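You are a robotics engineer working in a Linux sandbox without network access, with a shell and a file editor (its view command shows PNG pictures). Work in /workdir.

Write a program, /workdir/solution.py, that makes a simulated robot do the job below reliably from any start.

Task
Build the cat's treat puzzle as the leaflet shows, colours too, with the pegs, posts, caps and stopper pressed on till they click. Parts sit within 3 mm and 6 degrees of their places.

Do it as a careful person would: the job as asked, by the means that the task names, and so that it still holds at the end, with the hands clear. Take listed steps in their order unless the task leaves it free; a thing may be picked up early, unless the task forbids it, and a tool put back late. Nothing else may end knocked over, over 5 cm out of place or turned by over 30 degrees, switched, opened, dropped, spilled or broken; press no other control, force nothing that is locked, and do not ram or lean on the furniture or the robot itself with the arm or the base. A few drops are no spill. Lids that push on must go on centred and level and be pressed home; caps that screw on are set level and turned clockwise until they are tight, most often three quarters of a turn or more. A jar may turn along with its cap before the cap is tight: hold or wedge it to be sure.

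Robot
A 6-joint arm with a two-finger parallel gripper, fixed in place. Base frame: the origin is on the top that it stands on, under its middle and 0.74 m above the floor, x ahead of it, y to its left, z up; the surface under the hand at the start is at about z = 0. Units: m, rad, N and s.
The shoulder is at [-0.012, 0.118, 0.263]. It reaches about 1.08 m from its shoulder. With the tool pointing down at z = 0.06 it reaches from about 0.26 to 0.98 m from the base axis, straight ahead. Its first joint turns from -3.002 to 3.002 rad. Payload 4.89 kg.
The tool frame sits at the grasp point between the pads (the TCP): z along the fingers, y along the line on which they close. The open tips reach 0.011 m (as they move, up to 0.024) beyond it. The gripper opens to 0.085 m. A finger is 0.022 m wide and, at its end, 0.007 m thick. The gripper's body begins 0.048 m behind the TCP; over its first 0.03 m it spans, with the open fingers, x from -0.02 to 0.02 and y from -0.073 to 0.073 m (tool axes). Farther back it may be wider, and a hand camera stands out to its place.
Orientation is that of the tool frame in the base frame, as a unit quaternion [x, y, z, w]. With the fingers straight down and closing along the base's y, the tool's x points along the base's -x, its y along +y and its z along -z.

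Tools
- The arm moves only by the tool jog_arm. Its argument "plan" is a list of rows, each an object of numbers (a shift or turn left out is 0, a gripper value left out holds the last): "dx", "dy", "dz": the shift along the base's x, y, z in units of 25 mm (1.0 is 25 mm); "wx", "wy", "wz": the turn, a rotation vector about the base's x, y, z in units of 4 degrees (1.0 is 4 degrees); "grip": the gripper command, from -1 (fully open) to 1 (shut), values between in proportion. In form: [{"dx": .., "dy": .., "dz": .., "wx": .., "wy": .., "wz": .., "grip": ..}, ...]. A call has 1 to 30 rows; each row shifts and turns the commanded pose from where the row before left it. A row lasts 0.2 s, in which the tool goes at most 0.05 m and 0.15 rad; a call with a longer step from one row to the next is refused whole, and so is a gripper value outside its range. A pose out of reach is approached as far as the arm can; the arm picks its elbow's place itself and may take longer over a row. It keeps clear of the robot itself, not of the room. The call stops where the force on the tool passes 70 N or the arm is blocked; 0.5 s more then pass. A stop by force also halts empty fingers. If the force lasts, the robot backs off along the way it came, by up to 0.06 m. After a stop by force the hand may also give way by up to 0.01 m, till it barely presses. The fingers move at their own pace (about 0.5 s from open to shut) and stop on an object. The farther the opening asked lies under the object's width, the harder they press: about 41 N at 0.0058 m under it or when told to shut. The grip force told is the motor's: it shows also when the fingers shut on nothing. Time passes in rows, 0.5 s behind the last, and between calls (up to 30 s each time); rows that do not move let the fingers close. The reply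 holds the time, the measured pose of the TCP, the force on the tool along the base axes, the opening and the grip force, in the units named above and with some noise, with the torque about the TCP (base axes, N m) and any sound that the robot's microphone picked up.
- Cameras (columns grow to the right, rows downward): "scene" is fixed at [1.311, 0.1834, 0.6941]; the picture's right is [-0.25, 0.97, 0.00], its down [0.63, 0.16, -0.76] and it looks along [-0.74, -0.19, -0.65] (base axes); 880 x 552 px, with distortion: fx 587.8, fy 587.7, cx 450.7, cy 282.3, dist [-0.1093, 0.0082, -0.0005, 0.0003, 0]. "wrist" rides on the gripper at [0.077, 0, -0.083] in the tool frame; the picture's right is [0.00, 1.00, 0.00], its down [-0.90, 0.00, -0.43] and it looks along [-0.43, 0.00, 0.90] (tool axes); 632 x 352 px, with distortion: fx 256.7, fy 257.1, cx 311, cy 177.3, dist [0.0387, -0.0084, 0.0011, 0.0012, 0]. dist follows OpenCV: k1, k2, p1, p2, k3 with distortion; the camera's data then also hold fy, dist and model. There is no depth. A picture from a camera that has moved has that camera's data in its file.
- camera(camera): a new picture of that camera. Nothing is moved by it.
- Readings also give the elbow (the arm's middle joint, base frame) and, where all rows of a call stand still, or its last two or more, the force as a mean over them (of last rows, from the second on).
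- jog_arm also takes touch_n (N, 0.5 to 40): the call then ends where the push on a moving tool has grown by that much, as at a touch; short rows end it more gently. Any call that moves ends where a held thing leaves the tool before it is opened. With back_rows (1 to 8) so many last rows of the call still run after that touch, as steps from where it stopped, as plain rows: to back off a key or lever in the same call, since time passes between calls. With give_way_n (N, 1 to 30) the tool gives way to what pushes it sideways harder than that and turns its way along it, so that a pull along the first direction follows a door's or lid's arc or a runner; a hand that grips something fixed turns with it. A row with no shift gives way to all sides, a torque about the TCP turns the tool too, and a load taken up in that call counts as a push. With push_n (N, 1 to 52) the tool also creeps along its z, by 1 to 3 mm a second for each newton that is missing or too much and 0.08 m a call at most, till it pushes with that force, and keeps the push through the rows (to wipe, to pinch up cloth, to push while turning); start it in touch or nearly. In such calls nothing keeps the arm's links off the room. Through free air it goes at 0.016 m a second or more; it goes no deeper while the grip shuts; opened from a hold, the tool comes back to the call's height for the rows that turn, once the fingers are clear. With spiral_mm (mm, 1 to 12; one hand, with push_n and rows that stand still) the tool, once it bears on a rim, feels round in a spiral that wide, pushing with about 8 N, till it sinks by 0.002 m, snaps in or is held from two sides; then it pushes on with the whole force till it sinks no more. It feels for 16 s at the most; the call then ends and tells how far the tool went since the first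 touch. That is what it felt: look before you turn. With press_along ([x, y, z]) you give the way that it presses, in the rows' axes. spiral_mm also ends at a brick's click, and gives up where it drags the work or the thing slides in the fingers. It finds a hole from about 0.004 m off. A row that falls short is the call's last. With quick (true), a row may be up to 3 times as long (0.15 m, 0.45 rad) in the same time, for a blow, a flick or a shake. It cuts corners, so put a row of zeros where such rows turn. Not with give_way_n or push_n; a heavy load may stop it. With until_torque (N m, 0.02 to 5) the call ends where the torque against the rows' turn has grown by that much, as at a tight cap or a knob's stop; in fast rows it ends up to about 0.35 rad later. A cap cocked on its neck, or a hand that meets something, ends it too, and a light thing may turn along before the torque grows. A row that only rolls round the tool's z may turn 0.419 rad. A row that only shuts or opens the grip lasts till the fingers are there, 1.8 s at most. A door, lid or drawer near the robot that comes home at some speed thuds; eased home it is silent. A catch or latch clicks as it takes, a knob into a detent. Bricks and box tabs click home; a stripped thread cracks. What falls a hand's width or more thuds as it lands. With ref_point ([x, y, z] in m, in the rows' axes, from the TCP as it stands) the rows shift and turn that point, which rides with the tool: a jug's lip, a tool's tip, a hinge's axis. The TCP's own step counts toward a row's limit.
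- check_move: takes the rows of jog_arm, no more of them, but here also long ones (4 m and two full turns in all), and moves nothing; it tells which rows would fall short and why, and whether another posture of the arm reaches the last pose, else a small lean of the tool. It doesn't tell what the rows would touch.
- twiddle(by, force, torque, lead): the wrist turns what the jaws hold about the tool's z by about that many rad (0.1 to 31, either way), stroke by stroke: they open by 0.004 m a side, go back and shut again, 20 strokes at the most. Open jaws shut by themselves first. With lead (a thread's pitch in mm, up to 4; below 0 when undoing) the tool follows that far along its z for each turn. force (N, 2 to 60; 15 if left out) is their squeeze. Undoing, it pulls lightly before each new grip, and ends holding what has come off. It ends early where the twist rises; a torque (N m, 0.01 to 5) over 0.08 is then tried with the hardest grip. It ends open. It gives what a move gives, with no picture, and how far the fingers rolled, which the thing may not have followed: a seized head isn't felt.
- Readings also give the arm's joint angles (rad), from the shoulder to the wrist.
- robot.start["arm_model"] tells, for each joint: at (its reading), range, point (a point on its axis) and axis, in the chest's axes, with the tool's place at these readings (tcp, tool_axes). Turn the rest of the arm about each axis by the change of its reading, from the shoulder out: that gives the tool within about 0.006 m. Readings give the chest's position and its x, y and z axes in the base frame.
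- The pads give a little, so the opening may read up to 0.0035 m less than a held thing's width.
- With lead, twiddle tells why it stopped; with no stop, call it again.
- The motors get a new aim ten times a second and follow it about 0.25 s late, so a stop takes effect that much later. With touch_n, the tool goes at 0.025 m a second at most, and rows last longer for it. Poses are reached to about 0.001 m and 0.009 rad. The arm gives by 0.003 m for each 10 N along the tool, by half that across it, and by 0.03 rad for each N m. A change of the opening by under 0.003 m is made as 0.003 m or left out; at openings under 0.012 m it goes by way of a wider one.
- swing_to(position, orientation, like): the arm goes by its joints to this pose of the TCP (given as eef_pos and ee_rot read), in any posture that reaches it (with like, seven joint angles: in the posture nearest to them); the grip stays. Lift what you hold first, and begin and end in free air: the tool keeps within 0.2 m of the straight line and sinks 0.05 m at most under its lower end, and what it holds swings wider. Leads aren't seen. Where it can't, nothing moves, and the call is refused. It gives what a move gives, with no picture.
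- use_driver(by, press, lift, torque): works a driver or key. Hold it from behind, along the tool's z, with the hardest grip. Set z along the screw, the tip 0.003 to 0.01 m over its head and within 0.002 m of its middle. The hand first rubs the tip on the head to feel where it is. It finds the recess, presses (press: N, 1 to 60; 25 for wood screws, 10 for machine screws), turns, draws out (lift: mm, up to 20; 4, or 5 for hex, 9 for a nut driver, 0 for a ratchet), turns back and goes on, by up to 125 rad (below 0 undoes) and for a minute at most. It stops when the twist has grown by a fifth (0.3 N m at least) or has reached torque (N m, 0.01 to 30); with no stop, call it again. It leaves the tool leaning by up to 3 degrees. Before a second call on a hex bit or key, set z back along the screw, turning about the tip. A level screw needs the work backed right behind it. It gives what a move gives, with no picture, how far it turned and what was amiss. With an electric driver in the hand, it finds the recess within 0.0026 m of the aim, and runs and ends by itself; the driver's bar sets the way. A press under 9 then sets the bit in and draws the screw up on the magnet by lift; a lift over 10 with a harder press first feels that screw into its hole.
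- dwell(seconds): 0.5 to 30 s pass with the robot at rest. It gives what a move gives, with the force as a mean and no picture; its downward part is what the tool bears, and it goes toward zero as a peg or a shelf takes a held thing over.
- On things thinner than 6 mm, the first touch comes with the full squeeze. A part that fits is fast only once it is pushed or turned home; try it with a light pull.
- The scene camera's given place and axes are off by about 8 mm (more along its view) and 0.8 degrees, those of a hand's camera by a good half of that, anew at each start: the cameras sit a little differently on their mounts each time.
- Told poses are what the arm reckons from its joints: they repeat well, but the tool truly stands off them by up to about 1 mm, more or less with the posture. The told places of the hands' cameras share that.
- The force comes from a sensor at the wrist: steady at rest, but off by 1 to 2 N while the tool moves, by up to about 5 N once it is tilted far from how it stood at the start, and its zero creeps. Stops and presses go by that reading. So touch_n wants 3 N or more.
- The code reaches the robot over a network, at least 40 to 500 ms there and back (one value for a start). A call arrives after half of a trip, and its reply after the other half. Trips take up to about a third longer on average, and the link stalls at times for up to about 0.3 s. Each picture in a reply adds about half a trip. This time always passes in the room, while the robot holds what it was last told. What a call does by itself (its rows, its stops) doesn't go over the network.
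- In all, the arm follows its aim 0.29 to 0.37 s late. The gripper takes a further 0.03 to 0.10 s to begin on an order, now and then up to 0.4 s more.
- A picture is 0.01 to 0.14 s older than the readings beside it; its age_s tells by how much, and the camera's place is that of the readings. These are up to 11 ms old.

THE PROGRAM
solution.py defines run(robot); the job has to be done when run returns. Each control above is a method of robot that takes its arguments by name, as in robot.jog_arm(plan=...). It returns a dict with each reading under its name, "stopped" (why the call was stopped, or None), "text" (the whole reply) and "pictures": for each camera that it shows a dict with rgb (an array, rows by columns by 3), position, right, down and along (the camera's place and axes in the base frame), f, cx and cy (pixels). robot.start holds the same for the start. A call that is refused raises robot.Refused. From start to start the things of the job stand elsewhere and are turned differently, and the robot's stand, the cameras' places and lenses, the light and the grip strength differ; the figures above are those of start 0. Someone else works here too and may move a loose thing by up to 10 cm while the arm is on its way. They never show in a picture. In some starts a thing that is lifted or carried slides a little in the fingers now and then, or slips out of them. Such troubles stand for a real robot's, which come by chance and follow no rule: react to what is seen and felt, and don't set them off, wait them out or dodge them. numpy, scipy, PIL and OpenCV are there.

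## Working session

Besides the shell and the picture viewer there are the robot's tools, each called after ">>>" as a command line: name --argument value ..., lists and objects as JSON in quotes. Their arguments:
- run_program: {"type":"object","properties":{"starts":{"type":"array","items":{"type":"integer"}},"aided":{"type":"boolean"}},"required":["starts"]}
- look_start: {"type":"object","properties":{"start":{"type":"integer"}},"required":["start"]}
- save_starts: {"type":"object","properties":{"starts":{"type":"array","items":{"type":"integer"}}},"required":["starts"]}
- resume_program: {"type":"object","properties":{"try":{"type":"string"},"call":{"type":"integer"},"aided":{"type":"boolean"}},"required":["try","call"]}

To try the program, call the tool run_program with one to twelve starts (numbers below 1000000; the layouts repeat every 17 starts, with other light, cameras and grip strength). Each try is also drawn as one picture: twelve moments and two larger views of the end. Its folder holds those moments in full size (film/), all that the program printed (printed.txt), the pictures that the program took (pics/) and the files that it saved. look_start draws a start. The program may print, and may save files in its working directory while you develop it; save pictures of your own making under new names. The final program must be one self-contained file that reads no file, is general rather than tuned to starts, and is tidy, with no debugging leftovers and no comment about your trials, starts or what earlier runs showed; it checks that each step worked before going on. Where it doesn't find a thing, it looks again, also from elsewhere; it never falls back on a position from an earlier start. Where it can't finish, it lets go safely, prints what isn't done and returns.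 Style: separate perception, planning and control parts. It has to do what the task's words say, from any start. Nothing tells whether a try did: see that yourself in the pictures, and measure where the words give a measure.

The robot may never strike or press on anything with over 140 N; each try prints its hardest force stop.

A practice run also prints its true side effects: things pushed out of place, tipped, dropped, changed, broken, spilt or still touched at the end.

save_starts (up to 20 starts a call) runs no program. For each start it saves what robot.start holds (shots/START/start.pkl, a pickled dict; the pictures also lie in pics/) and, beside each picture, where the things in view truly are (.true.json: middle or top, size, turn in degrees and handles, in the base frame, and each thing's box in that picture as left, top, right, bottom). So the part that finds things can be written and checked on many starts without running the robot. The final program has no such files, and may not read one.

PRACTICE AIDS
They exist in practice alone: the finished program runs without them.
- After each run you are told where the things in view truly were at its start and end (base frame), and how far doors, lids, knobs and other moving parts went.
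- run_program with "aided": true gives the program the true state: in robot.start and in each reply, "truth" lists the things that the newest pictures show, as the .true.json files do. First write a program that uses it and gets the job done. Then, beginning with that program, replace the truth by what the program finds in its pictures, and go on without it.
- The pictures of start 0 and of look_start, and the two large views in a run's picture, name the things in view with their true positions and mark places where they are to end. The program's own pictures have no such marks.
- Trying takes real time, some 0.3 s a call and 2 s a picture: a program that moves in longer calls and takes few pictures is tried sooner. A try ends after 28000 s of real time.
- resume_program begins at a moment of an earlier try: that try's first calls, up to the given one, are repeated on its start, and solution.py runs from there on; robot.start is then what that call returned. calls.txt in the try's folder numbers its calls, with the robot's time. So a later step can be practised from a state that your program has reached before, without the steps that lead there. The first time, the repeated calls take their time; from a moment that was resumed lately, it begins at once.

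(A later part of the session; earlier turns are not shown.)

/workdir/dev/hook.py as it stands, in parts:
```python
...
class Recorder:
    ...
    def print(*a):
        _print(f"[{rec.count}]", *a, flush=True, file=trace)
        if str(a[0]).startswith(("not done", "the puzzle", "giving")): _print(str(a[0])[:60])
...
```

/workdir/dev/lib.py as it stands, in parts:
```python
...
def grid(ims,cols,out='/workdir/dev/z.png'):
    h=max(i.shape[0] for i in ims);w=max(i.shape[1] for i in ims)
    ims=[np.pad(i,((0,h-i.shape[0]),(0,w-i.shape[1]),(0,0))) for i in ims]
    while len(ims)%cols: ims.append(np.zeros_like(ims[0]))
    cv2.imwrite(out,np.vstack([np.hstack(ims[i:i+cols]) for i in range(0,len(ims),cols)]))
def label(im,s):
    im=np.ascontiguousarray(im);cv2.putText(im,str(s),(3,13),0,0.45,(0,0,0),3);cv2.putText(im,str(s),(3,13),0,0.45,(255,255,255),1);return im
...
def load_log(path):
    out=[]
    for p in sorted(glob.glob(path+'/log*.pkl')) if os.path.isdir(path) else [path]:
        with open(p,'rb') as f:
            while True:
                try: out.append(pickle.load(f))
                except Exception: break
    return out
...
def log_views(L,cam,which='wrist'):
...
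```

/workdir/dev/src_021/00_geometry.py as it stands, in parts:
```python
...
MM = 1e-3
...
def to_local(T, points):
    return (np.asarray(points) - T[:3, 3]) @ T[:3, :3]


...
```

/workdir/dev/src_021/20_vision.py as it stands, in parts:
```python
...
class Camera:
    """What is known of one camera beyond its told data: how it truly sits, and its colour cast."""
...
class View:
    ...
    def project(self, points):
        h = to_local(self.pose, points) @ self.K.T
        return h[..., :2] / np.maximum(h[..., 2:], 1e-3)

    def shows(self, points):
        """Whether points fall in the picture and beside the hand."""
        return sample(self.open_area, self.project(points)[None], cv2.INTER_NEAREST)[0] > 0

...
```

>>> run_program --starts '[3,37,111,26,32,19,17,21,38]' --aided true

```text
start 3: the program ran to its end; ended at 1767 s after 949 calls; force stops 0; side effects: none; picture: runs/021_start3/film.png
truly, at the start (base frame, m): cat puzzle board middle [0.492, -0.448, 0.011], turned 1.0 degrees; treat cup middle [0.103, -0.441, 0.035], turned 4.0 degrees; red cup cover middle [0.172, -0.277, 0.013], turned 83.0 degrees; treat cup middle [0.169, -0.527, 0.035], turned 36.0 degrees; yellow cup cover middle [0.245, -0.377, 0.031], turned 0.0 degrees; treat cup middle [0.245, -0.46, 0.035], turned 0.0 degrees; blue cup cover middle [0.078, -0.609, 0.031], turned 98.0 degrees; wavy fence middle [0.796, -0.602, 0.026], turned 1.0 degrees; wavy fence middle [0.795, -0.552, 0.026], turned 1.0 degrees; treat tube middle [0.848, -0.484, 0.05], turned 1.0 degrees; tall peg middle [0.283, -0.628, 0.008], turned -53.0 degrees; short peg middle [0.112, -0.533, 0.026], turned 0.0 degrees; tall peg middle [0.186, -0.637, 0.008], turned -80.0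 degrees; short peg middle [0.09, -0.318, 0.009], turned -115.0 degrees; tall peg middle [0.232, -0.533, 0.036], turned 0.0 degrees; short peg middle [0.232, -0.587, 0.026], turned 0.0 degrees
truly, at the end (base frame, m): cat puzzle board middle [0.493, -0.448, 0.011], turned 1.0 degrees; treat cup middle [0.496, -0.386, 0.027], turned -16.0 degrees; red cup cover middle [0.364, -0.388, 0.05], turned 82.0 degrees; treat cup middle [0.43, -0.387, 0.027], turned 116.0 degrees; yellow cup cover middle [0.43, -0.386, 0.05], turned 49.0 degrees; treat cup middle [0.364, -0.388, 0.027], turned 3.0 degrees; blue cup cover middle [0.496, -0.385, 0.05], turned 73.0 degrees; wavy fence middle [0.571, -0.473, 0.03], turned 1.0 degrees; wavy fence middle [0.572, -0.525, 0.03], turned 1.0 degrees; treat tube middle [0.597, -0.39, 0.069], turned 1.0 degrees; tall peg middle [0.355, -0.471, 0.041], turned -29.0 degrees; short peg middle [0.356, -0.525, 0.03], turned 27.0 degrees; tall peg middle [0.401, -0.525, 0.04], turned -44.0 degrees; short peg middle [0.447, -0.524, 0.03], turned -14.0 degrees; tall peg middle [0.447, -0.47, 0.04], turned 63.0 degrees; short peg middle [0.401, -0.471, 0.03], turned 50.0 degrees
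the puzzle is built
leaflet 1 mm 0 deg
calls 949 real 2492s waited 2258s began 03:57:39

start 37: the program ran to its end; ended at 1950 s after 971 calls; force stops 1, the hardest at 70 N; side effects: none; picture: runs/021_start37/film.png
truly, at the start (base frame, m): cat puzzle board middle [0.492, -0.448, 0.011], turned 1.0 degrees; treat cup middle [0.103, -0.441, 0.035], turned 4.0 degrees; red cup cover middle [0.172, -0.277, 0.013], turned 83.0 degrees; treat cup middle [0.169, -0.527, 0.035], turned 36.0 degrees; yellow cup cover middle [0.245, -0.377, 0.031], turned 0.0 degrees; treat cup middle [0.245, -0.46, 0.035], turned 0.0 degrees; blue cup cover middle [0.078, -0.609, 0.031], turned 98.0 degrees; wavy fence middle [0.796, -0.602, 0.026], turned 1.0 degrees; wavy fence middle [0.795, -0.552, 0.026], turned 1.0 degrees; treat tube middle [0.848, -0.484, 0.05], turned 1.0 degrees; tall peg middle [0.283, -0.628, 0.008], turned -53.0 degrees; short peg middle [0.112, -0.533, 0.026], turned 0.0 degrees; tall peg middle [0.186, -0.637, 0.008], turned -80.0 degrees; short peg middle [0.09, -0.318, 0.009], turned -115.0 degrees; tall peg middle [0.232, -0.533, 0.036], turned 0.0 degrees; short peg middle [0.232, -0.587, 0.026], turned 0.0 degrees
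truly, at the end (base frame, m): cat puzzle board middle [0.494, -0.448, 0.011], turned 0.0 degrees; treat cup middle [0.497, -0.386, 0.027], turned 109.0 degrees; red cup cover middle [0.365, -0.388, 0.05], turned 72.0 degrees; treat cup middle [0.431, -0.387, 0.027], turned 91.0 degrees; yellow cup cover middle [0.431, -0.386, 0.05], turned -8.0 degrees; treat cup middle [0.365, -0.388, 0.027], turned 37.0 degrees; blue cup cover middle [0.497, -0.386, 0.05], turned -141.0 degrees; wavy fence middle [0.572, -0.474, 0.03], turned 1.0 degrees; wavy fence middle [0.573, -0.526, 0.03], turned 1.0 degrees; treat tube middle [0.598, -0.392, 0.069], turned 0.0 degrees; tall peg middle [0.356, -0.471, 0.04], turned -29.0 degrees; short peg middle [0.356, -0.525, 0.03], turned 32.0 degrees; tall peg middle [0.402, -0.525, 0.04], turned -45.0 degrees; short peg middle [0.448, -0.525, 0.03], turned -15.0 degrees; tall peg middle [0.448, -0.471, 0.04], turned 31.0 degrees; short peg middle [0.402, -0.471, 0.03], turned 57.0 degrees
the puzzle is built
leaflet 0 mm 0 deg
calls 971 real 2618s waited 2401s began 03:57:59

start 111: the program ran to its end; ended at 1919 s after 1054 calls; force stops 0; side effects: none; picture: runs/021_start111/film.png
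truly, at the start (base frame, m): cat puzzle board middle [0.482, -0.387, 0.011], turned 0.0 degrees; treat cup middle [0.081, -0.491, 0.035], turned 133.0 degrees; red cup cover middle [0.164, -0.229, 0.013], turned -5.0 degrees; treat cup middle [0.171, -0.406, 0.035], turned 2.0 degrees; yellow cup cover middle [0.23, -0.309, 0.031], turned 54.0 degrees; treat cup middle [0.244, -0.403, 0.035], turned 2.0 degrees; blue cup cover middle [0.102, -0.309, 0.031], turned 124.0 degrees; wavy fence middle [0.783, -0.553, 0.026], turned -2.0 degrees; wavy fence middle [0.784, -0.503, 0.026], turned -2.0 degrees; treat tube middle [0.855, -0.438, 0.05], turned 97.0 degrees; tall peg middle [0.24, -0.579, 0.008], turned -114.0 degrees; short peg middle [0.133, -0.578, 0.009], turned 168.0 degrees; tall peg middle [0.174, -0.479, 0.036], turned 2.0 degrees; short peg middle [0.176, -0.533, 0.026], turned 2.0 degrees; tall peg middle [0.234, -0.477, 0.036], turned 2.0 degrees; short peg middle [0.236, -0.531, 0.026], turned 2.0 degrees
truly, at the end (base frame, m): cat puzzle board middle [0.48, -0.386, 0.011], turned 0.0 degrees; treat cup middle [0.484, -0.325, 0.027], turned 139.0 degrees; red cup cover middle [0.353, -0.326, 0.05], turned 56.0 degrees; treat cup middle [0.418, -0.325, 0.027], turned 48.0 degrees; yellow cup cover middle [0.418, -0.325, 0.05], turned 100.0 degrees; treat cup middle [0.353, -0.325, 0.027], turned 31.0 degrees; blue cup cover middle [0.484, -0.325, 0.05], turned 177.0 degrees; wavy fence middle [0.558, -0.412, 0.03], turned 0.0 degrees; wavy fence middle [0.558, -0.465, 0.03], turned 0.0 degrees; treat tube middle [0.585, -0.33, 0.069], turned 1.0 degrees; tall peg middle [0.434, -0.408, 0.04], turned -31.0 degrees; short peg middle [0.434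, -0.462, 0.03], turned 165.0 degrees; tall peg middle [0.388, -0.463, 0.04], turned -7.0 degrees; short peg middle [0.342, -0.463, 0.03], turned 26.0 degrees; tall peg middle [0.342, -0.409, 0.041], turned 3.0 degrees; short peg middle [0.388, -0.409, 0.03], turned 65.0 degrees
the puzzle is built
leaflet 0 mm 0 deg
calls 1054 real 2569s waited 2330s began 03:58:04

start 26: the program ran to its end; ended at 3460 s after 1777 calls; force stops 0; side effects: none; picture: runs/021_start26/film.png
truly, at the start (base frame, m): cat puzzle board middle [0.482, -0.387, 0.011], turned 0.0 degrees; treat cup middle [0.081, -0.491, 0.035], turned 133.0 degrees; red cup cover middle [0.164, -0.229, 0.013], turned -5.0 degrees; treat cup middle [0.171, -0.406, 0.035], turned 2.0 degrees; yellow cup cover middle [0.23, -0.309, 0.031], turned 54.0 degrees; treat cup middle [0.244, -0.403, 0.035], turned 2.0 degrees; blue cup cover middle [0.102, -0.309, 0.031], turned 124.0 degrees; wavy fence middle [0.783, -0.553, 0.026], turned -2.0 degrees; wavy fence middle [0.784, -0.503, 0.026], turned -2.0 degrees; treat tube middle [0.855, -0.438, 0.05], turned 97.0 degrees; tall peg middle [0.24, -0.579, 0.008], turned -114.0 degrees; short peg middle [0.133, -0.578, 0.009], turned 168.0 degrees; tall peg middle [0.174, -0.479, 0.036], turned 2.0 degrees; short peg middle [0.176, -0.533, 0.026], turned 2.0 degrees; tall peg middle [0.234, -0.477, 0.036], turned 2.0 degrees; short peg middle [0.236, -0.531, 0.026], turned 2.0 degrees
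truly, at the end (base frame, m): cat puzzle board middle [0.481, -0.386, 0.011], turned 0.0 degrees; treat cup middle [0.485, -0.325, 0.027], turned 107.0 degrees; red cup cover middle [0.354, -0.325, 0.05], turned 57.0 degrees; treat cup middle [0.354, -0.325, 0.027], turned 30.0 degrees; yellow cup cover middle [0.419, -0.325, 0.05], turned 105.0 degrees; treat cup middle [0.419, -0.325, 0.027], turned 58.0 degrees; blue cup cover middle [0.485, -0.324, 0.05], turned 109.0 degrees; wavy fence middle [0.559, -0.412, 0.03], turned 0.0 degrees; wavy fence middle [0.559, -0.465, 0.03], turned 0.0 degrees; treat tube middle [0.587, -0.33, 0.069], turned 0.0 degrees; tall peg middle [0.435, -0.408, 0.04], turned 166.0 degrees; short peg middle [0.435, -0.462, 0.03], turned 74.0 degrees; tall peg middle [0.389, -0.462, 0.04], turned 1.0 degrees; short peg middle [0.343, -0.462, 0.03], turned 58.0 degrees; tall peg middle [0.343, -0.408, 0.04], turned -6.0 degrees; short peg middle [0.389, -0.408, 0.03], turned 0.0 degrees
not done: the cap at (70, 56) mm on the board
leaflet 1 mm 0 deg
calls 1777 real 4143s waited 3404s began 03:57:41

start 32: the program ran to its end; ended at 1563 s after 808 calls; force stops 0; side effects: none; picture: runs/021_start32/film.png
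truly, at the start (base frame, m): cat puzzle board middle [0.608, -0.071, 0.011], turned 45.0 degrees; treat cup middle [0.335, -0.327, 0.035], turned -51.0 degrees; red cup cover middle [0.312, -0.218, 0.031], turned 46.0 degrees; treat cup middle [0.371, -0.276, 0.035], turned 46.0 degrees; yellow cup cover middle [0.363, -0.166, 0.031], turned 46.0 degrees; treat cup middle [0.432, -0.201, 0.035], turned -155.0 degrees; blue cup cover middle [0.26, -0.27, 0.031], turned 46.0 degrees; wavy fence middle [0.93, 0.074, 0.026], turned 44.0 degrees; wavy fence middle [0.895, 0.11, 0.026], turned 44.0 degrees; treat tube middle [0.874, 0.203, 0.05], turned 78.0 degrees; tall peg middle [0.42, -0.408, 0.036], turned 46.0 degrees; short peg middle [0.381, -0.37, 0.026], turned 46.0 degrees; tall peg middle [0.423, -0.327, 0.036], turned 46.0 degrees; short peg middle [0.553, -0.35, 0.009], turned -109.0 degrees; tall peg middle [0.526, -0.259, 0.008], turned 28.0 degrees; short peg middle [0.504, -0.322, 0.026], turned 46.0 degrees
truly, at the end (base frame, m): cat puzzle board middle [0.608, -0.071, 0.011], turned 45.0 degrees; treat cup middle [0.568, -0.025, 0.027], turned -67.0 degrees; red cup cover middle [0.475, -0.119, 0.05], turned 96.0 degrees; treat cup middle [0.521, -0.071, 0.027], turned 109.0 degrees; yellow cup cover middle [0.521, -0.071, 0.05], turned 40.0 degrees; treat cup middle [0.474, -0.118, 0.027], turned -153.0 degrees; blue cup cover middle [0.568, -0.024, 0.05], turned 162.0 degrees; wavy fence middle [0.682, -0.034, 0.03], turned 45.0 degrees; wavy fence middle [0.719, -0.071, 0.03], turned 45.0 degrees; treat tube middle [0.644, 0.044, 0.069], turned 45.0 degrees; tall peg middle [0.592, -0.119, 0.04], turned 32.0 degrees; short peg middle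 [0.63, -0.157, 0.03], turned 35.0 degrees; tall peg middle [0.527, -0.184, 0.04], turned 46.0 degrees; short peg middle [0.565, -0.222, 0.03], turned -165.0 degrees; tall peg middle [0.597, -0.19, 0.04], turned 167.0 degrees; short peg middle [0.559, -0.151, 0.03], turned 95.0 degrees
the puzzle is built
leaflet 1 mm 0 deg
calls 808 real 2298s waited 2102s began 03:57:41

start 19: the program ran to its end; ended at 3384 s after 1587 calls; force stops 0; side effects: none; picture: runs/021_start19/film.png
truly, at the start (base frame, m): cat puzzle board middle [0.492, -0.438, 0.011], turned 2.0 degrees; treat cup middle [0.099, -0.46, 0.035], turned 0.0 degrees; red cup cover middle [0.172, -0.377, 0.031], turned 0.0 degrees; treat cup middle [0.172, -0.46, 0.035], turned 0.0 degrees; yellow cup cover middle [0.245, -0.377, 0.031], turned 0.0 degrees; treat cup middle [0.245, -0.46, 0.035], turned 0.0 degrees; blue cup cover middle [0.105, -0.321, 0.021], turned -50.0 degrees; wavy fence middle [0.788, -0.587, 0.026], turned 0.0 degrees; wavy fence middle [0.788, -0.537, 0.026], turned 0.0 degrees; treat tube middle [0.883, -0.459, 0.05], turned 154.0 degrees; tall peg middle [0.112, -0.587, 0.036], turned 0.0 degrees; short peg middle [0.112, -0.533, 0.026], turned 0.0 degrees; tall peg middle [0.293, -0.597, 0.008], turned -169.0 degrees; short peg middle [0.162, -0.627, 0.009], turned 7.0 degrees; tall peg middle [0.232, -0.533, 0.036], turned 0.0 degrees; short peg middle [0.232, -0.587, 0.026], turned 0.0 degrees
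truly, at the end (base frame, m): cat puzzle board middle [0.492, -0.438, 0.011], turned 2.0 degrees; treat cup middle [0.494, -0.377, 0.027], turned 29.0 degrees; red cup cover middle [0.232, -0.435, 0.031], turned -31.0 degrees; treat cup middle [0.428, -0.378, 0.027], turned 76.0 degrees; yellow cup cover middle [0.427, -0.378, 0.05], turned -15.0 degrees; treat cup middle [0.362, -0.379, 0.027], turned -9.0 degrees; blue cup cover middle [0.494, -0.377, 0.05], turned -135.0 degrees; wavy fence middle [0.571, -0.462, 0.03], turned 2.0 degrees; wavy fence middle [0.571, -0.514, 0.03], turned 2.0 degrees; treat tube middle [0.595, -0.38, 0.069], turned -178.0 degrees; tall peg middle [0.402, -0.517, 0.04], turned 81.0 degrees; short peg middle [0.4, -0.463, 0.03], turned -7.0 degrees; tall peg middle [0.446, -0.462, 0.04], turned -79.0 degrees; short peg middle [0.448, -0.516, 0.031], turned -123.0 degrees; tall peg middle [0.354, -0.464, 0.04], turned -2.0 degrees; short peg middle [0.356, -0.518, 0.03], turned 6.0 degrees
not done: the cup at (-128, 62) mm on the board
not done: the red cover at (-128, 62) mm on the board
leaflet 1 mm 0 deg
calls 1587 real 4742s waited 4422s began 03:58:04

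start 17: the program ran to its end; ended at 1188 s after 671 calls; force stops 0; side effects: none; picture: runs/021_start17/film.png
truly, at the start (base frame, m): cat puzzle board middle [0.608, -0.071, 0.011], turned 45.0 degrees; treat cup middle [0.307, -0.33, 0.035], turned 46.0 degrees; red cup cover middle [0.262, -0.158, 0.013], turned 115.0 degrees; treat cup middle [0.346, -0.285, 0.035], turned 145.0 degrees; yellow cup cover middle [0.382, -0.088, 0.013], turned -140.0 degrees; treat cup middle [0.414, -0.208, 0.035], turned -72.0 degrees; blue cup cover middle [0.212, -0.21, 0.013], turned -176.0 degrees; wavy fence middle [0.902, 0.072, 0.026], turned 45.0 degrees; wavy fence middle [0.866, 0.107, 0.026], turned 45.0 degrees; treat tube middle [0.866, 0.209, 0.05], turned 31.0 degrees; tall peg middle [0.544, -0.36, 0.008], turned -70.0 degrees; short peg middle [0.369, -0.371, 0.026], turned 46.0 degrees; tall peg middle [0.41, -0.327, 0.036], turned 46.0 degrees; short peg middle [0.449, -0.365, 0.026], turned 46.0 degrees; tall peg middle [0.452, -0.284, 0.036], turned 46.0 degrees; short peg middle [0.491, -0.321, 0.026], turned 46.0 degrees
truly, at the end (base frame, m): cat puzzle board middle [0.608, -0.071, 0.011], turned 45.0 degrees; treat cup middle [0.568, -0.024, 0.027], turned -74.0 degrees; red cup cover middle [0.475, -0.117, 0.05], turned -168.0 degrees; treat cup middle [0.52, -0.071, 0.027], turned -132.0 degrees; yellow cup cover middle [0.519, -0.07, 0.05], turned -135.0 degrees; treat cup middle [0.474, -0.118, 0.027], turned -50.0 degrees; blue cup cover middle [0.568, -0.023, 0.05], turned 169.0 degrees; wavy fence middle [0.682, -0.034, 0.03], turned 45.0 degrees; wavy fence middle [0.719, -0.071, 0.03], turned 45.0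 degrees; treat tube middle [0.643, 0.044, 0.069], turned 45.0 degrees; tall peg middle [0.597, -0.189, 0.04], turned 0.0 degrees; short peg middle [0.629, -0.157, 0.03], turned 77.0 degrees; tall peg middle [0.592, -0.119, 0.04], turned 62.0 degrees; short peg middle [0.559, -0.151, 0.03], turned 55.0 degrees; tall peg middle [0.526, -0.184, 0.04], turned 42.0 degrees; short peg middle [0.564, -0.222, 0.03], turned 57.0 degrees
the puzzle is built
leaflet 40 mm 4 deg
calls 671 real 1948s waited 1767s began 03:58:02

start 21: the program ran to its end; ended at 1521 s after 845 calls; force stops 0; side effects: none; picture: runs/021_start21/film.png
truly, at the start (base frame, m): cat puzzle board middle [0.583, -0.031, 0.011], turned 49.0 degrees; treat cup middle [0.211, -0.232, 0.017], turned 174.0 degrees; red cup cover middle [0.241, -0.156, 0.013], turned 78.0 degrees; treat cup middle [0.376, -0.274, 0.035], turned 45.0 degrees; yellow cup cover middle [0.369, -0.164, 0.031], turned 45.0 degrees; treat cup middle [0.428, -0.223, 0.035], turned 45.0 degrees; blue cup cover middle [0.266, -0.267, 0.031], turned 45.0 degrees; wavy fence middle [0.915, 0.086, 0.026], turned 46.0 degrees; wavy fence middle [0.879, 0.12, 0.026], turned 46.0 degrees; treat tube middle [0.985, 0.155, 0.05], turned -46.0 degrees; tall peg middle [0.424, -0.407, 0.036], turned 45.0 degrees; short peg middle [0.385, -0.368, 0.026], turned 45.0 degrees; tall peg middle [0.428, -0.326, 0.036], turned 45.0 degrees; short peg middle [0.43, -0.464, 0.009], turned 24.0 degrees; tall peg middle [0.47, -0.283, 0.036], turned 45.0 degrees; short peg middle [0.494, -0.393, 0.009], turned -43.0 degrees
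truly, at the end (base frame, m): cat puzzle board middle [0.584, -0.031, 0.011], turned 49.0 degrees; treat cup middle [0.54, 0.013, 0.027], turned 98.0 degrees; red cup cover middle [0.452, -0.086, 0.05], turned 153.0 degrees; treat cup middle [0.497, -0.037, 0.027], turned 95.0 degrees; yellow cup cover middle [0.498, -0.037, 0.05], turned 89.0 degrees; treat cup middle [0.452, -0.086, 0.027], turned 47.0 degrees; blue cup cover middle [0.54, 0.012, 0.05], turned 144.0 degrees; wavy fence middle [0.655, 0.01, 0.03], turned 48.0 degrees; wavy fence middle [0.694, -0.024, 0.03], turned 49.0 degrees; treat tube middle [0.611, 0.084, 0.069], turned -131.0 degrees; tall peg middle [0.57, -0.081, 0.04], turned 33.0 degrees; short peg middle [0.55, -0.185, 0.03], turned 44.0 degrees; tall peg middle [0.58, -0.151, 0.04], turned 38.0 degrees; short peg middle [0.539, -0.115, 0.03], turned 159.0 degrees; tall peg middle [0.509, -0.15, 0.04], turned 60.0 degrees; short peg middle [0.61, -0.116, 0.03], turned 174.0 degrees
the puzzle is built
leaflet 32 mm 9 deg
calls 845 real 2379s waited 2116s began 03:57:40

start 38: the program ran to its end; ended at 1421 s after 739 calls; force stops 0; side effects: none; picture: runs/021_start38/film.png
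truly, at the start (base frame, m): cat puzzle board middle [0.583, -0.031, 0.011], turned 49.0 degrees; treat cup middle [0.211, -0.232, 0.017], turned 174.0 degrees; red cup cover middle [0.241, -0.156, 0.013], turned 78.0 degrees; treat cup middle [0.376, -0.274, 0.035], turned 45.0 degrees; yellow cup cover middle [0.369, -0.164, 0.031], turned 45.0 degrees; treat cup middle [0.428, -0.223, 0.035], turned 45.0 degrees; blue cup cover middle [0.266, -0.267, 0.031], turned 45.0 degrees; wavy fence middle [0.915, 0.086, 0.026], turned 46.0 degrees; wavy fence middle [0.879, 0.12, 0.026], turned 46.0 degrees; treat tube middle [0.985, 0.155, 0.05], turned -46.0 degrees; tall peg middle [0.424, -0.407, 0.036], turned 45.0 degrees; short peg middle [0.385, -0.368, 0.026], turned 45.0 degrees; tall peg middle [0.428, -0.326, 0.036], turned 45.0 degrees; short peg middle [0.43, -0.464, 0.009], turned 24.0 degrees; tall peg middle [0.47, -0.283, 0.036], turned 45.0 degrees; short peg middle [0.494, -0.393, 0.009], turned -43.0 degrees
truly, at the end (base frame, m): cat puzzle board middle [0.584, -0.031, 0.011], turned 49.0 degrees; treat cup middle [0.54, 0.013, 0.027], turned 106.0 degrees; red cup cover middle [0.453, -0.086, 0.05], turned 79.0 degrees; treat cup middle [0.496, -0.036, 0.027], turned 91.0 degrees; yellow cup cover middle [0.497, -0.036, 0.05], turned 35.0 degrees; treat cup middle [0.453, -0.087, 0.027], turned 50.0 degrees; blue cup cover middle [0.54, 0.013, 0.05], turned 94.0 degrees; wavy fence middle [0.655, 0.01, 0.03], turned 49.0 degrees; wavy fence middle [0.695, -0.024, 0.03], turned 49.0 degrees; treat tube middle [0.611, 0.084, 0.069], turned -131.0 degrees; tall peg middle [0.57, -0.08, 0.04], turned 35.0 degrees; short peg middle [0.611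, -0.116, 0.03], turned 31.0 degrees; tall peg middle [0.581, -0.151, 0.04], turned 105.0 degrees; short peg middle [0.54, -0.115, 0.031], turned -27.0 degrees; tall peg middle [0.51, -0.15, 0.04], turned 70.0 degrees; short peg middle [0.55, -0.185, 0.03], turned 23.0 degrees
the puzzle is built
leaflet 30 mm 8 deg
calls 739 real 2242s waited 2051s began 03:58:22
```

```bash
cd /workdir; for s in 26; do grep -n "take\|pick\|setback\|park\|seat \|shove\|slipped\|hunt\|moved\|parts" runs/021_start$s/trace.txt | cut -c1-150 | sed -n 1,110p; done
```

```text
8:[42]    parts [('cap', 0.66, 90), ('short peg', 0.77, 90), ('tall peg', 0.76, 93)] missing []
11:[47]   take post tilt 0 [ 717.53 -443.13   49.03]
12:[51]    pick w 12 open 22 cost 0.9 lean 0 to (140, 56, 8)
16:[58]    seat (140, 56, 8) cost 0.0 lean 0
24:[75]   take post tilt 0 [ 772.98 -445.27   49.2 ]
25:[79]    pick w 12 open 28 cost 0.2 lean 0 to (70, 56, 8)
29:[90]    seat (70, 56, 8) cost 0.1 lean 0
38:[110]   take tube tilt 0 [ 856.19 -436.99   49.97]
39:[115]    pick w 32.4 open 48 cost 0.8 lean 5 to (105, 56, 37.3)
43:[126]    seat (105, 56, 37.3) cost 0.1 lean 4
53:[145]   take cap tilt 90 [ 664.49 -399.05    9.49]
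56:[153]   take cap tilt 0 [ 776.16 -355.21   24.99]
57:[157]    pick w 37 open 53 cost 3.2 lean 0 to (140, 56, 90)
61:[165]    seat (140, 56, 90) cost 1.1 lean 0
71:[185]   take cap tilt 90 [ 664.66 -399.17    9.51]
72:[194]    shoved [25.   -0.11 -0.4 ] [24.99 -0.7   0.  ] [-3.2  0.2  0.8]
78:[222]    parts [('cap', 0.73, 90), ('short peg', 0.77, 90)] missing ['tall peg', 'short peg']
82:[229]   take cap tilt 90 [ 664.1  -399.15    9.48]
83:[236]    pick w 37 open 53 cost 10.8 lean 0 to None
87:[243]    park [ 753.09 -349.62   27.53] tilt 90 cost 5.4 lean 0
92:[258]   take cap tilt 90 [ 753.51 -349.41   27.49]
93:[265]    pick w 37 open 53 cost 6.3 lean 40 to None
97:[275]    park [ 860.16 -433.36   28.19] tilt 25 cost 2.0 lean 25
102:[291]   take cap tilt 27 [ 861.05 -431.6    26.2 ]
103:[296]    pick w 37 open 53 cost 7.6 lean 7 to (70, 56, 90)
107:[308]    seat (70, 56, 90) cost 1.3 lean 12
113:[316] setback: the cap did not go into its place
115:[317]    seat (70, 56, 90) cost 1.2 lean 12
126:[338] setback: the cap at (70, 56) mm on the board does not sit right
128:[347]    hunt cap [ 0.56 -0.33  0.  ] []
130:[355]    hunt cap [ 0.48 -0.39  0.  ] []
132:[363]    hunt cap [ 0.74 -0.39  0.  ] [(0.49, array([ 669.35, -234.17,   14.39]), 135)]
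135:[377]    hunt cap [ 0.48 -0.13  0.  ] [(0.56, array([ 369.93, -136.7 ,   14.06]), 96)]
137:[383] setback: the cap is not where it was
142:[408]    parts [('tall peg', 0.82, 93), ('short peg', 0.76, 90)] missing ['cap']
143:[417]    hunt cap [ 0.37 -0.14  0.  ] [(0.46, array([ 371.92, -103.44,    8.68]), 107)]
187:[427]    hunt cap [ 0.48 -0.13  0.  ] [(0.53, array([ 491.26, -130.98,   20.19]), 83)]
232:[435]   take cap tilt 84 [ 491.81 -132.5    18.91]
327:[441] setback: the cap is not where it was
328:[450]    hunt cap [ 0.49 -0.13  0.  ] [(0.47, array([ 505.89, -123.32,   10.26]), 77)]
338:[464]    hunt cap [ 0.48 -0.13  0.  ] [(0.54, array([ 506.19, -136.42,    9.89]), 82)]
343:[478] setback: the cap is not where it was
344:[487]    hunt cap [ 0.48 -0.11  0.  ] [(0.54, array([583.53, -99.47,   8.29]), 73)]
347:[499] setback: the cap is not where it was
348:[508]    hunt cap [ 0.58 -0.1   0.  ] [(0.65, array([ 456.58, -108.43,    8.76]), 100)]
350:[514] setback: the cap is not where it was
409:[547]    parts [('short peg', 0.75, 90), ('tall peg', 0.77, 93), ('cap', 0.68, 43)] missing []
412:[555] setback: the cap is not where it was
415:[565]    hunt cap [ 0.95 -0.59  0.  ] []
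416:[573]    hunt cap [ 0.74 -0.65  0.  ] [(0.46, array([ 828.46, -802.86,   16.28]), 139)]
419:[589]    hunt cap [ 0.74 -0.39  0.  ] []
420:[597]    hunt cap [ 1.   -0.13  0.  ] []
421:[605]    hunt cap [ 0.48 -0.65  0.  ] []
424:[613]    hunt cap [ 0.74 -0.13  0.  ] [(0.54, array([597.9 , -97.22,  16.13]), 87)]
428:[628]    hunt cap [ 0.48 -0.39  0.  ] [(0.43, array([ 608.41, -283.33,   33.15]), 90)]
431:[643]    hunt cap [ 0.48 -0.13  0.  ] [(0.55, array([615.74, -99.98,  10.  ]), 76)]
434:[647]   take stopper tilt 0 [ 872.34 -359.73   19.46]
435:[651]    pick w 32 open 48 cost 4.6 lean 5 to (105, 56, 94.3)
439:[659]    seat (105, 56, 94.3) cost 1.2 lean 5
448:[677]   take cup tilt 0 [ 245.09 -404.54   35.07]
449:[681]    pick w 42 open 58 cost 1.1 lean 0 to (-128, 62, 10)
451:[683] setback: the cup has moved
454:[690] setback: the cup is not where it was
457:[695]   take cup tilt 0 [ 172.09 -407.18   35.  ]
458:[700]    pick w 42 open 58 cost 1.1 lean 0 to (-128, 62, 10)
462:[707]    seat (-128, 62, 10) cost 0.4 lean 0
472:[726]   take cup tilt 0 [ 227.89 -371.95   35.12]
473:[730]    pick w 42 open 58 cost 1.1 lean 0 to (-62, 62, 10)
477:[738]    seat (-62, 62, 10) cost 0.4 lean 0
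487:[758]   take cup tilt 0 [  81.58 -492.33   35.05]
488:[762]    pick w 42 open 58 cost 2.4 lean 15 to (4, 62, 10)
492:[771]    seat (4, 62, 10) cost 0.6 lean 15
501:[788]   take yellow cover tilt 0 [ 230.37 -309.14   30.98]
502:[792]    pick w 14 open 30 cost 1.0 lean 0 to (-62, 62, 37)
506:[801]    seat (-62, 62, 37) cost 0.0 lean 0
515:[820]   take blue cover tilt 0 [ 102.85 -310.1    31.14]
516:[825]    pick w 14 open 30 cost 3.1 lean 25 to (4, 62, 37)
520:[835]    seat (4, 62, 37) cost 0.3 lean 25
529:[855]   take red cover tilt 0 [ 164.54 -229.62   12.94]
530:[860]    pick w 14 open 30 cost 3.8 lean 10 to (-128, 62, 37)
532:[861] setback: the red cover has moved
535:[869]   take red cover tilt 0 [ 164.96 -230.08   12.91]
536:[873]    pick w 14 open 30 cost 4.3 lean 15 to (-128, 62, 37)
540:[882]    seat (-128, 62, 37) cost 0.1 lean 15
549:[900]   take fence tilt 0 [ 807.18 -504.43   26.13]
550:[905]    pick w 12 open 28 cost 1.1 lean 0 to (78, -78, 10)
554:[913]    seat (78, -78, 10) cost 0.1 lean 0
563:[931]   take fence tilt 0 [ 804.65 -554.55   25.96]
564:[935]    pick w 12 open 28 cost 2.0 lean 15 to (78, -26, 10)
568:[944]    seat (78, -26, 10) cost 0.2 lean 15
578:[965]   take tall peg tilt 93 [ 241.64 -579.85    8.79]
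579:[972]    pick w 60.0 open 76 cost 7.6 lean 3 to None
583:[985]    park [ 209.67 -349.85   26.97] tilt 90 cost 8.3 lean 1
588:[1000]   take tall peg tilt 93 [ 210.58 -348.99   26.77]
589:[1004]    pick w 18 open 34 cost 7.4 lean 38 to (-46, -22, 10)
593:[1017]    seat (-46, -22, 10) cost 1.2 lean 55
602:[1037]   take short peg tilt 90 [ 133.98 -579.56    9.32]
603:[1044]    pick w 40.0 open 50 cost 7.7 lean 0 to None
607:[1056]    park [ 208.44 -340.19   27.01] tilt 90 cost 8.5 lean 3
612:[1071]   take short peg tilt 90 [ 225.84 -340.68   27.23]
613:[1075]    pick w 18 open 34 cost 6.9 lean 40 to (-46, -76, 10)
617:[1087]    seat (-46, -76, 10) cost 1.3 lean 50
627:[1104]   take tall peg tilt 0 [ 234.35 -477.13   35.94]
628:[1108]    pick w 18 open 34 cost 0.1 lean 0 to (-138, -22, 10)
632:[1114]    seat (-138, -22, 10) cost 0.0 lean 0
640:[1131]   take short peg tilt 0 [ 236.36 -531.16   25.96]
641:[1135]    pick w 18 open 34 cost 1.0 lean 0 to (-92, -22, 10)
645:[1143]    seat (-92, -22, 10) cost 0.0 lean 0
654:[1160]   take tall peg tilt 0 [ 174.38 -479.17   35.9 ]
655:[1164]    pick w 18 open 34 cost 0.1 lean 0 to (-92, -76, 10)
```

```bash
cd /workdir && sed -n 72,128p runs/021_start26/trace.txt | cut -c1-170; cat dev/pics.py; grep -n "camera" runs/021_start26/calls.txt | awk '{print}' | sed -n '52,76p' | cut -c1-80
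```

```text
[194]    shoved [25.   -0.11 -0.4 ] [24.99 -0.7   0.  ] [-3.2  0.2  0.8]
[199]    board 0.84 [ 483.17 -386.9     0.23] 0.014473946691338837
[203]       track board 0.89 977 [-0.16  0.1   0.1 ] -0.02
[208]       no way: False
[214]    tray 0.83 0.83 [-309.93  -34.91    0.14] 4
[222]    tray 0.83 0.85 [326.66 -55.21   0.23] 4
[222]    parts [('cap', 0.73, 90), ('short peg', 0.77, 90)] missing ['tall peg', 'short peg']
[229]       track board 0.83 576 [-0.31 -0.22  0.01] -0.05
[229]       track tray 0.72 116 [ 0.57  0.6  -0.28] -0.04
[229]       refit cap 0.7 198 [ 0.64  0.45 -0.08] tilt 90.0
[229]   take cap tilt 90 [ 664.1  -399.15    9.48]
[236]    pick w 37 open 53 cost 10.8 lean 0 to None
[238]       hover 0.66 0.56 104 [-0.26 -0.23  0.13] 0.7
[241]       grip 36.8 [-0.1   0.49 -0.12] [0.3  0.26 0.3 ]
[241]       carry 19 rows, foot [ 8. 25. 42. 42. 42. 42. 42. 42. 42. 43.]
[243]    park [ 753.09 -349.62   27.53] tilt 90 cost 5.4 lean 0
[245]       load 0.68 [-0.    0.15 -0.05] | swung 0.69 [0.   0.15 0.  ] 1.0 99
[247]       down [ 0.35  0.05 -0.05] [ 0.4 -0.2  0.6]
[258]       track tray 0.76 242 [-0.36 -0.39  0.05] 0.06
[258]       refit cap 0.65 232 [0.06 0.17 0.  ] tilt 90.0
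[258]   take cap tilt 90 [ 753.51 -349.41   27.49]
[265]    pick w 37 open 53 cost 6.3 lean 40 to None
[267]       hover 0.67 0.73 72 [ 0.13 -0.47 -0.27] 0.2
[270]       grip 36.8 [ 0.02 -0.15  0.58] [-0.29 -0.15  0.49]
[270]       carry 59 rows, foot [26. 42. 42. 42. 42. 42. 42. 42. 42.]
[275]    park [ 860.16 -433.36   28.19] tilt 25 cost 2.0 lean 25
[277]       load 0.68 [-0.12 -0.05 -0.46] | swung 0.67 [ 0.27 -0.03 -1.03] 0.4 69
[279]       down [0.47 0.42 0.33] [ 0.3 -0.2  0.8]
[291]       track tray 0.84 232 [-0.02 -0.63 -0.02] -0.01
[291]       refit cap 0.62 195 [ 0.43  1.36 -2.31] tilt 26.7
[291]   take cap tilt 27 [ 861.05 -431.6    26.2 ]
[296]    pick w 37 open 53 cost 7.6 lean 7 to (70, 56, 90)
[298]       hover 0.64 0.69 72 [ 0.32  0.04 -1.04] 8.7
[301]       grip 37.2 [-0.41  0.48  0.4 ] [-0.39  0.17  0.54]
[302]       carry 62 rows, foot [ 24.  42.  42.  42.  42.  42.  44.  91. 121.]
[308]    seat (70, 56, 90) cost 1.3 lean 12
[311]       load 0.46 [0.18 0.06 0.48] | swung 0.51 [0.39 0.04 1.08] -6.4 72
[311]       track board 0.81 191 [ 1.07  0.1  -0.02] 0.09
[312]       aim error [-0.04  0.23] [0.25 0.1  0.06]
[314]       touch 10.2 [0.3 0.8 1. ] False
[315]       SPIRAL [1.51 0.62 4.81] [-0.89  1.3   7.78] False  it sank and bears again, or is h
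[316] setback: the cap did not go into its place
[316]       carry 7 rows, foot [104. 111. 118. 118. 118. 118. 116.]
[317]    seat (70, 56, 90) cost 1.2 lean 12
[318]       load 0.48 [-0.12 -0.02 -0.37] | swung 0.54 [-0.6   0.02  1.48] -18.5 72
[318]       track board 0.81 189 [-0.16  0.26 -0.06] -0.03
[318]       aim error [ 0.19 -0.06] [-0.24  0.25 -0.19]
[320]       touch 10.4 [0.1 0.2 0.6] False
[321]       SPIRAL [1.81 0.22 4.55] [-0.78  0.87  7.13] False  it sank and bears again, or is h
[322]       push 16 3.8 [-1.64  2.37 14.07] False
[323]       push 28 1.0 [-0.67  4.69 24.74] False
[324]       push 35 -1.4 [ 0.97  5.33 33.03] False
[330]       verify cap 1 0.36 72 [ 0.18  0.23 -0.09] 0.1
[338]       verify again 0.41 197 [ 1.59 -0.3   0.27] 7.5
[338] setback: the cap at (70, 56) mm on the board does not sit right
[347]       track board 0.8 1023 [-0.95 -0.55  0.01] 0.02
[347]    hunt cap [ 0.56 -0.33  0.  ] []
exec(open('/workdir/dev/lib.py').read())
# usage: pics.py RUN cols scale call call ...   (a-b = all wrist pictures in that range)
L=load_log(sys.argv[1]);cols,k=int(sys.argv[2]),float(sys.argv[3]);ims=[]
for a in sys.argv[4:]:
    lo,hi=(a.split('-')*2)[:2]
    for i in range(int(lo),int(hi)+1):
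        n,_,r=L[i]
        if n=='camera' and isinstance(r,dict):
            for c,p in r['pictures'].items():
                if c=='wrist' or lo==hi:
                    ims.append(label(cv2.resize(cv2.imdecode(p['rgb'],1)[:,:,::-1],None,fx=k,fy=k,interpolation=cv2.INTER_AREA if k<1 else cv2.INTER_CUBIC),i))
grid(ims,cols);print(len(ims))
189:189 355.3 s camera
199:199 376.1 s camera
201:201 378.7 s camera
203:203 381.4 s camera
205:205 386.3 s camera
208:208 388.5 s camera
211:211 395.6 s camera
214:214 399.4 s camera
216:216 404.9 s camera
218:218 407.8 s camera
220:220 409.8 s camera
222:222 411.9 s camera
223:223 420.0 s camera
225:225 422.6 s camera
227:227 426.4 s camera
229:229 431.6 s camera
231:231 435.6 s camera
233:233 438.0 s camera
238:238 447.5 s camera
245:245 461.8 s camera
251:251 471.2 s camera
254:254 474.6 s camera
256:256 478.3 s camera
258:258 482.0 s camera
260:260 484.3 s camera
```

```bash
cd /workdir && export OMP_NUM_THREADS=1 && cat > dev/zoom.py <<'EOF'
exec(open('/workdir/dev/lib.py').read())
# usage: zoom.py RUN x,y,z(mm) radius(mm) a-b ... : crops round a point from the wrist pictures of these calls
L=load_log(sys.argv[1]);ims=[]
cam=Camera()
args=sys.argv[2:]
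V=log_views(L[:max(int(a.split('-')[-1]) for a in args if ',' not in a and '-' in a)+1],cam)
for a in args:
    if ',' in a: v=np.array(a.split(','),float)*MM;P,r=v[:3],v[3];continue
    lo,hi=map(int,a.split('-'))
    for v in V:
        if lo<=v.call<=hi and v.shows(P[None])[0]:
            c=v.project(P);h=r*v.K[0,0]/to_local(v.pose,P)[2];k=120/h
            M=np.array([[k,0,120-k*c[0]],[0,k,120-k*c[1]]])
            ims.append(label(cv2.warpAffine(v.rgb[:,:,::-1].copy(),M,(240,240),flags=cv2.INTER_CUBIC),v.call))
grid(ims,min(6,len(ims)));print(len(ims))
EOF
python dev/zoom.py runs/021_start26 860,-433,25,45 258-300 553,-330,100,50 308-340
```

```text
15
```

View /workdir/dev/z.png

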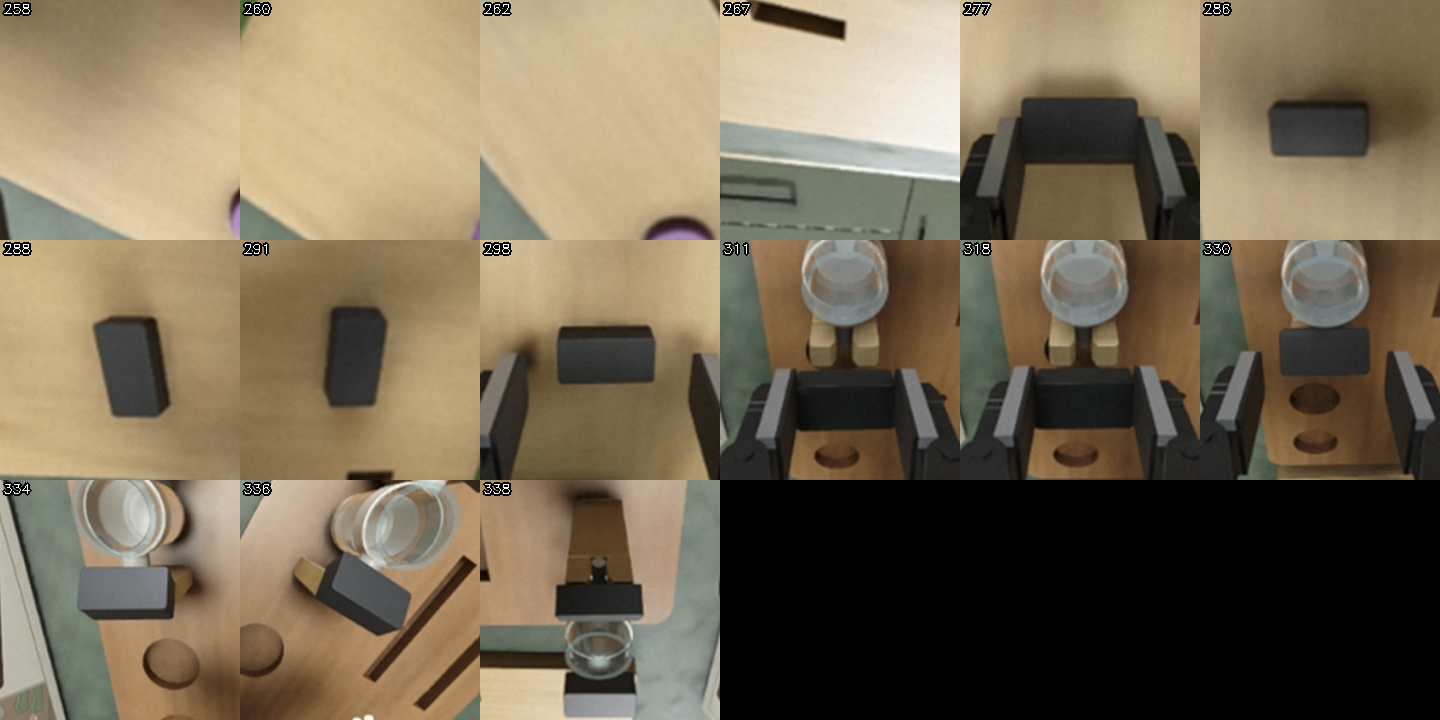

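```bash
cd /workdir && grep -n "setback\|slipped\|giving" runs/021_start19/trace.txt | cut -c1-130 | head -24; echo; grep -n "setback\|slipped\|giving\|shoved" runs/021_start37/trace.txt | cut -c1-200
```

```text
159:[368] the yellow cover has slipped out
160:[368] setback: the hand is empty
194:[509] setback: the carried part met something
198:[512] setback: the carried part met something
199:[515] setback: the way down was stopped (stopped in row 12: the force on the tool changed by as much as was asked; the command
202:[524] the red cover has slipped out
203:[524] setback: the hand is empty
218:[572] setback: the carried part met something
222:[575] setback: the carried part met something
223:[578] setback: the way down was stopped (stopped in row 12: the force on the tool changed by as much as was asked; the command
363:[924] setback: the cup at (-128, 62) mm on the board does not sit right
372:[939] setback: the cup is not where it was
384:[982] setback: the fingers did not get hold of the cup
423:[1081] setback: the red cover did not go into its place
431:[1089] setback: the red cover did not go into its place
438:[1099] setback: the red cover did not go into its place
461:[1168] setback: the red cover did not go into its place
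469:[1176] setback: the red cover did not go into its place
476:[1186] setback: the red cover did not go into its place
494:[1226] setback: the red cover did not go into its place
502:[1233] setback: the red cover did not go into its place
562:[1396] setback: the red cover did not go into its place
570:[1407] setback: the red cover did not go into its place
577:[1415] setback: the red cover did not go into its place

319:[781]    shoved [  0.06 -34.25   0.34] [ -0.08 -35.    -0.01] [-0.6  2.6 -0.4]
```

```bash
cd /workdir && sed -n '150,228p;358,386p' runs/021_start19/trace.txt | cut -c1-150 | grep -v "track"; export OMP_NUM_THREADS=1; python - <<'EOF'
exec(open('/workdir/dev/lib.py').read())
L=load_log('runs/021_start37')
for i,(n,a,r) in enumerate(L):
    if isinstance(r,dict) and r.get('stopped') and '70' in str(r['stopped']): print(i,n,{k:v for k,v in a.items() if k!='plan'},len(a.get('plan',[])),r['stopped'],r['eef_pos'],r['ft_force'],r['width'])
EOF
```

```text
[347]       verify blue cover 1 0.68 64 [-0.24 -0.45 -0.1 ] 0.1
[354]       refit yellow cover 0.74 187 [ 0.22 -0.06 -0.07] tilt 0.0
[354]   take yellow cover tilt 0 [ 245.23 -376.76   30.91]
[358]    pick w 14 open 30 cost 1.0 lean 0 to (-62, 62, 37)
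[360]       hover 0.78 0.74 94 [-0.11 -0.03 -0.06] 3.3
[364]       grip 14.1 [-0.44  0.38 -0.97] [0.58 0.29 0.6 ]
[364]       carry 25 rows, foot [26. 42. 42. 57. 64. 64. 64. 64. 62.]
[366]       bump stopped in row 6: the held thing left the tool; the commanded pose is now the measured one [0.  0.  0.4]
[368] the yellow cover has slipped out
[368] setback: the hand is empty
[379]    hunt yellow cover [ 0.37 -0.38  0.  ] []
[387]    hunt yellow cover [ 0.49 -0.44  0.  ] []
[397]    hunt yellow cover [ 0.23 -0.45  0.  ] []
[405]    hunt yellow cover [ 0.48 -0.18  0.  ] []
[414]    hunt yellow cover [ 0.22 -0.19  0.  ] []
[422]    hunt yellow cover [ 0.5 -0.7  0. ] []
[430]    hunt yellow cover [ 0.24 -0.71  0.  ] []
[438]    hunt yellow cover [ 0.75 -0.43  0.  ] []
[450]    hunt yellow cover [-0.03 -0.45  0.  ] []
[452]       no way: False
[458]    hunt yellow cover [ 0.74 -0.17  0.  ] []
[464]       no way: False
[464]       no way: False
[464]       no view: there is no clear way for the arm
[464]       no way: False
[467]    hunt yellow cover [-0.04 -0.19  0.  ] []
[471]       no view: there is no clear way for the arm
[473]    hunt yellow cover [ 0.76 -0.69  0.  ] []
[483]    hunt yellow cover [-0.02 -0.71  0.  ] []
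[491]    hunt yellow cover [ 1.   -0.16  0.  ] []
[495]       refit red cover 0.77 188 [ 0.07 -0.    0.06] tilt 0.0
[495]   take red cover tilt 0 [ 172.11 -376.88   30.96]
[499]    pick w 14 open 30 cost 1.0 lean 0 to (-128, 62, 37)
[500]       hover 0.78 0.73 92 [-0.24 -0.13 -0.17] 6.2
[504]       grip 13.7 [-0.31  0.03  0.57] [-0.67 -0.1  -0.35]
[504]       carry 32 rows, foot [26. 42. 42. 42. 42. 42. 64. 64.]
[507]       bump stopped in row 7: the force on the tool changed by as much as was asked; the commanded pose now lies on the row's line, as far along 
[509]       load 0.43 [-0.05  0.14 -0.32] | swung 0.5 [ 0.88  0.04 -0.83] 7.8 78
[509] setback: the carried part met something
[509]       carry 17 rows, foot [87. 72. 64. 64. 64. 64. 64. 64. 62.]
[510]       bump stopped in row 9: the force on the tool changed by as much as was asked; the commanded pose now lies on the row's line, as far along 
[512]       load 0.62 [-0.14 -0.01 -0.3 ] | swung 0.65 [-0.48  0.04  0.28] -0.2 78
[512] setback: the carried part met something
[515] setback: the way down was stopped (stopped in row 12: the force on the tool changed by as much as was asked; the commanded pose now lies on the 
[520]       carry 24 rows, foot [113.  86.  60.  42.  42.  42.  42.  42.]
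[522]       bump stopped in row 8: the held thing left the tool; the commanded pose is now the measured one [-0.4  0.2  0.6]
[524] the red cover has slipped out
[524] setback: the hand is empty
[529]    board 0.77 [ 491.79 -437.88    0.22] 1.5997812980531334
[541]    tray 0.91 0.94 [295.17 -44.71   0.02] 4
[551]    tray 0.89 0.88 [-320.58  -28.38   -0.28] 4
[551]    parts [('tall peg', 0.8, 93), ('short peg', 0.7, 90)] missing ['yellow cover']
[557]       refit red cover 0.73 187 [-0.11 -0.06  0.27] tilt 0.0
[557]   take red cover tilt 0 [ 168.23 -466.78   31.03]
[562]    pick w 14 open 30 cost 1.0 lean 0 to (-128, 62, 37)
[564]       hover 0.71 0.6 94 [ 0.01 -0.03 -0.  ] 4.4
[567]       grip 13.7 [ 0.28  0.48 -0.04] [0.16 0.21 0.48]
[567]       carry 29 rows, foot [26. 42. 42. 42. 42. 42. 42. 64. 64. 64.]
[570]       bump stopped in row 6: the force on the tool changed by as much as was asked; the commanded pose now lies on the row's line, as far along 
[572]       load 0.64 [-0.03  0.03 -0.02] | swung 0.66 [-0.03  0.03 -0.07] 0.6 75
[572] setback: the carried part met something
[572]       carry 15 rows, foot [86. 79. 72. 64. 64. 64. 64. 64. 64. 64. 64. 64. 64. 64. 62.]
[573]       bump stopped in row 6: the force on the tool changed by as much as was asked; the commanded pose now lies on the row's line, as far along 
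[575]       load 0.65 [0.02 0.1  0.16] | swung 0.63 [0.02 0.1  0.11] 0.7 75
[575] setback: the carried part met something
[578] setback: the way down was stopped (stopped in row 12: the force on the tool changed by as much as was asked; the commanded pose now lies on the 
[586]       carry 31 rows, foot [120.  94.  81.  51.  42.  42.  42.  42.  42.  42.  43.]
[589]    park [ 162.14 -405.31   31.07] tilt 0 cost 1.3 lean 0
[590]       load 0.6 [-0.12 -0.03 -0.26] | swung 0.59 [-0.12 -0.03 -0.31] 0.7 75
[592]       down [-0.71 -0.34  0.17] [-0.5 -0.1  0.5]
[904]       push 26 0.3 [ 0.14  4.61 22.3 ] True
[918]       verify cup 4 0.33 482 [-5.99 -1.55  7.66] 25.2
[924]       verify again 0.23 462 [-0.07  0.67 11.5 ] 8.7
[924] setback: the cup at (-128, 62) mm on the board does not sit right
[924]       verify cup 4 0.81 425 [-0.57  0.28 -0.25] 11.8
[924]       verify blue cover 4 0.78 357 [ 0.17 -0.43  0.17] 5.2
[924]       verify fence 4 0.9 558 [-0.23 -0.83 -0.68] 1.3
[924]       verify fence 4 0.86 499 [ 0.74 -0.07 -0.58] 0.9
[933]    hunt cup [ 0.36 -0.38  0.  ] [(0.56, array([ 366.6 , -380.59,   37.09]), 170)]
[939]       refit cup 0.39 263 [ 1.13  0.48 -1.43] tilt 169.1
[939] setback: the cup is not where it was
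[942]    board 0.56 [ 492.15 -437.39    0.15] 1.6144526779658175
[954]    tray 0.89 0.92 [295.27 -45.22  -0.09] 4
[964]    tray 0.86 0.91 [-321.13  -28.02   -0.08] 4
[964]    parts [('cup', 0.67, 166)] missing ['yellow cover']
[970]       refit cup 0.51 275 [ 2.   -0.48  5.52] tilt 164.9
[970]   take cup tilt 165 [ 366.57 -380.88   37.43]
[977]    pick w 42 open 58 cost 6.2 lean 30 to None
[978]       hover 0.55 0.54 73 [ 0.25 -0.11 -0.25] 10.7
[981]       grip 43.7 [ 0.01 -0.79  2.29] [0.77 0.1  0.8 ]
[982] setback: the fingers did not get hold of the cup
[991]       refit cup 0.48 273 [ 0.78  0.05 -1.07] tilt 169.3
956 jog_arm {'push_n': 38, 'press_along': [0, 0, -1]} 10 stopped in row 3: the force on the tool passed its limit at 70 N (the readings are from after the stop); the commanded pose is now the measured one [0.4496, -0.5258, 0.0736] [0.3, -0.1, 0.8] 0.0
```

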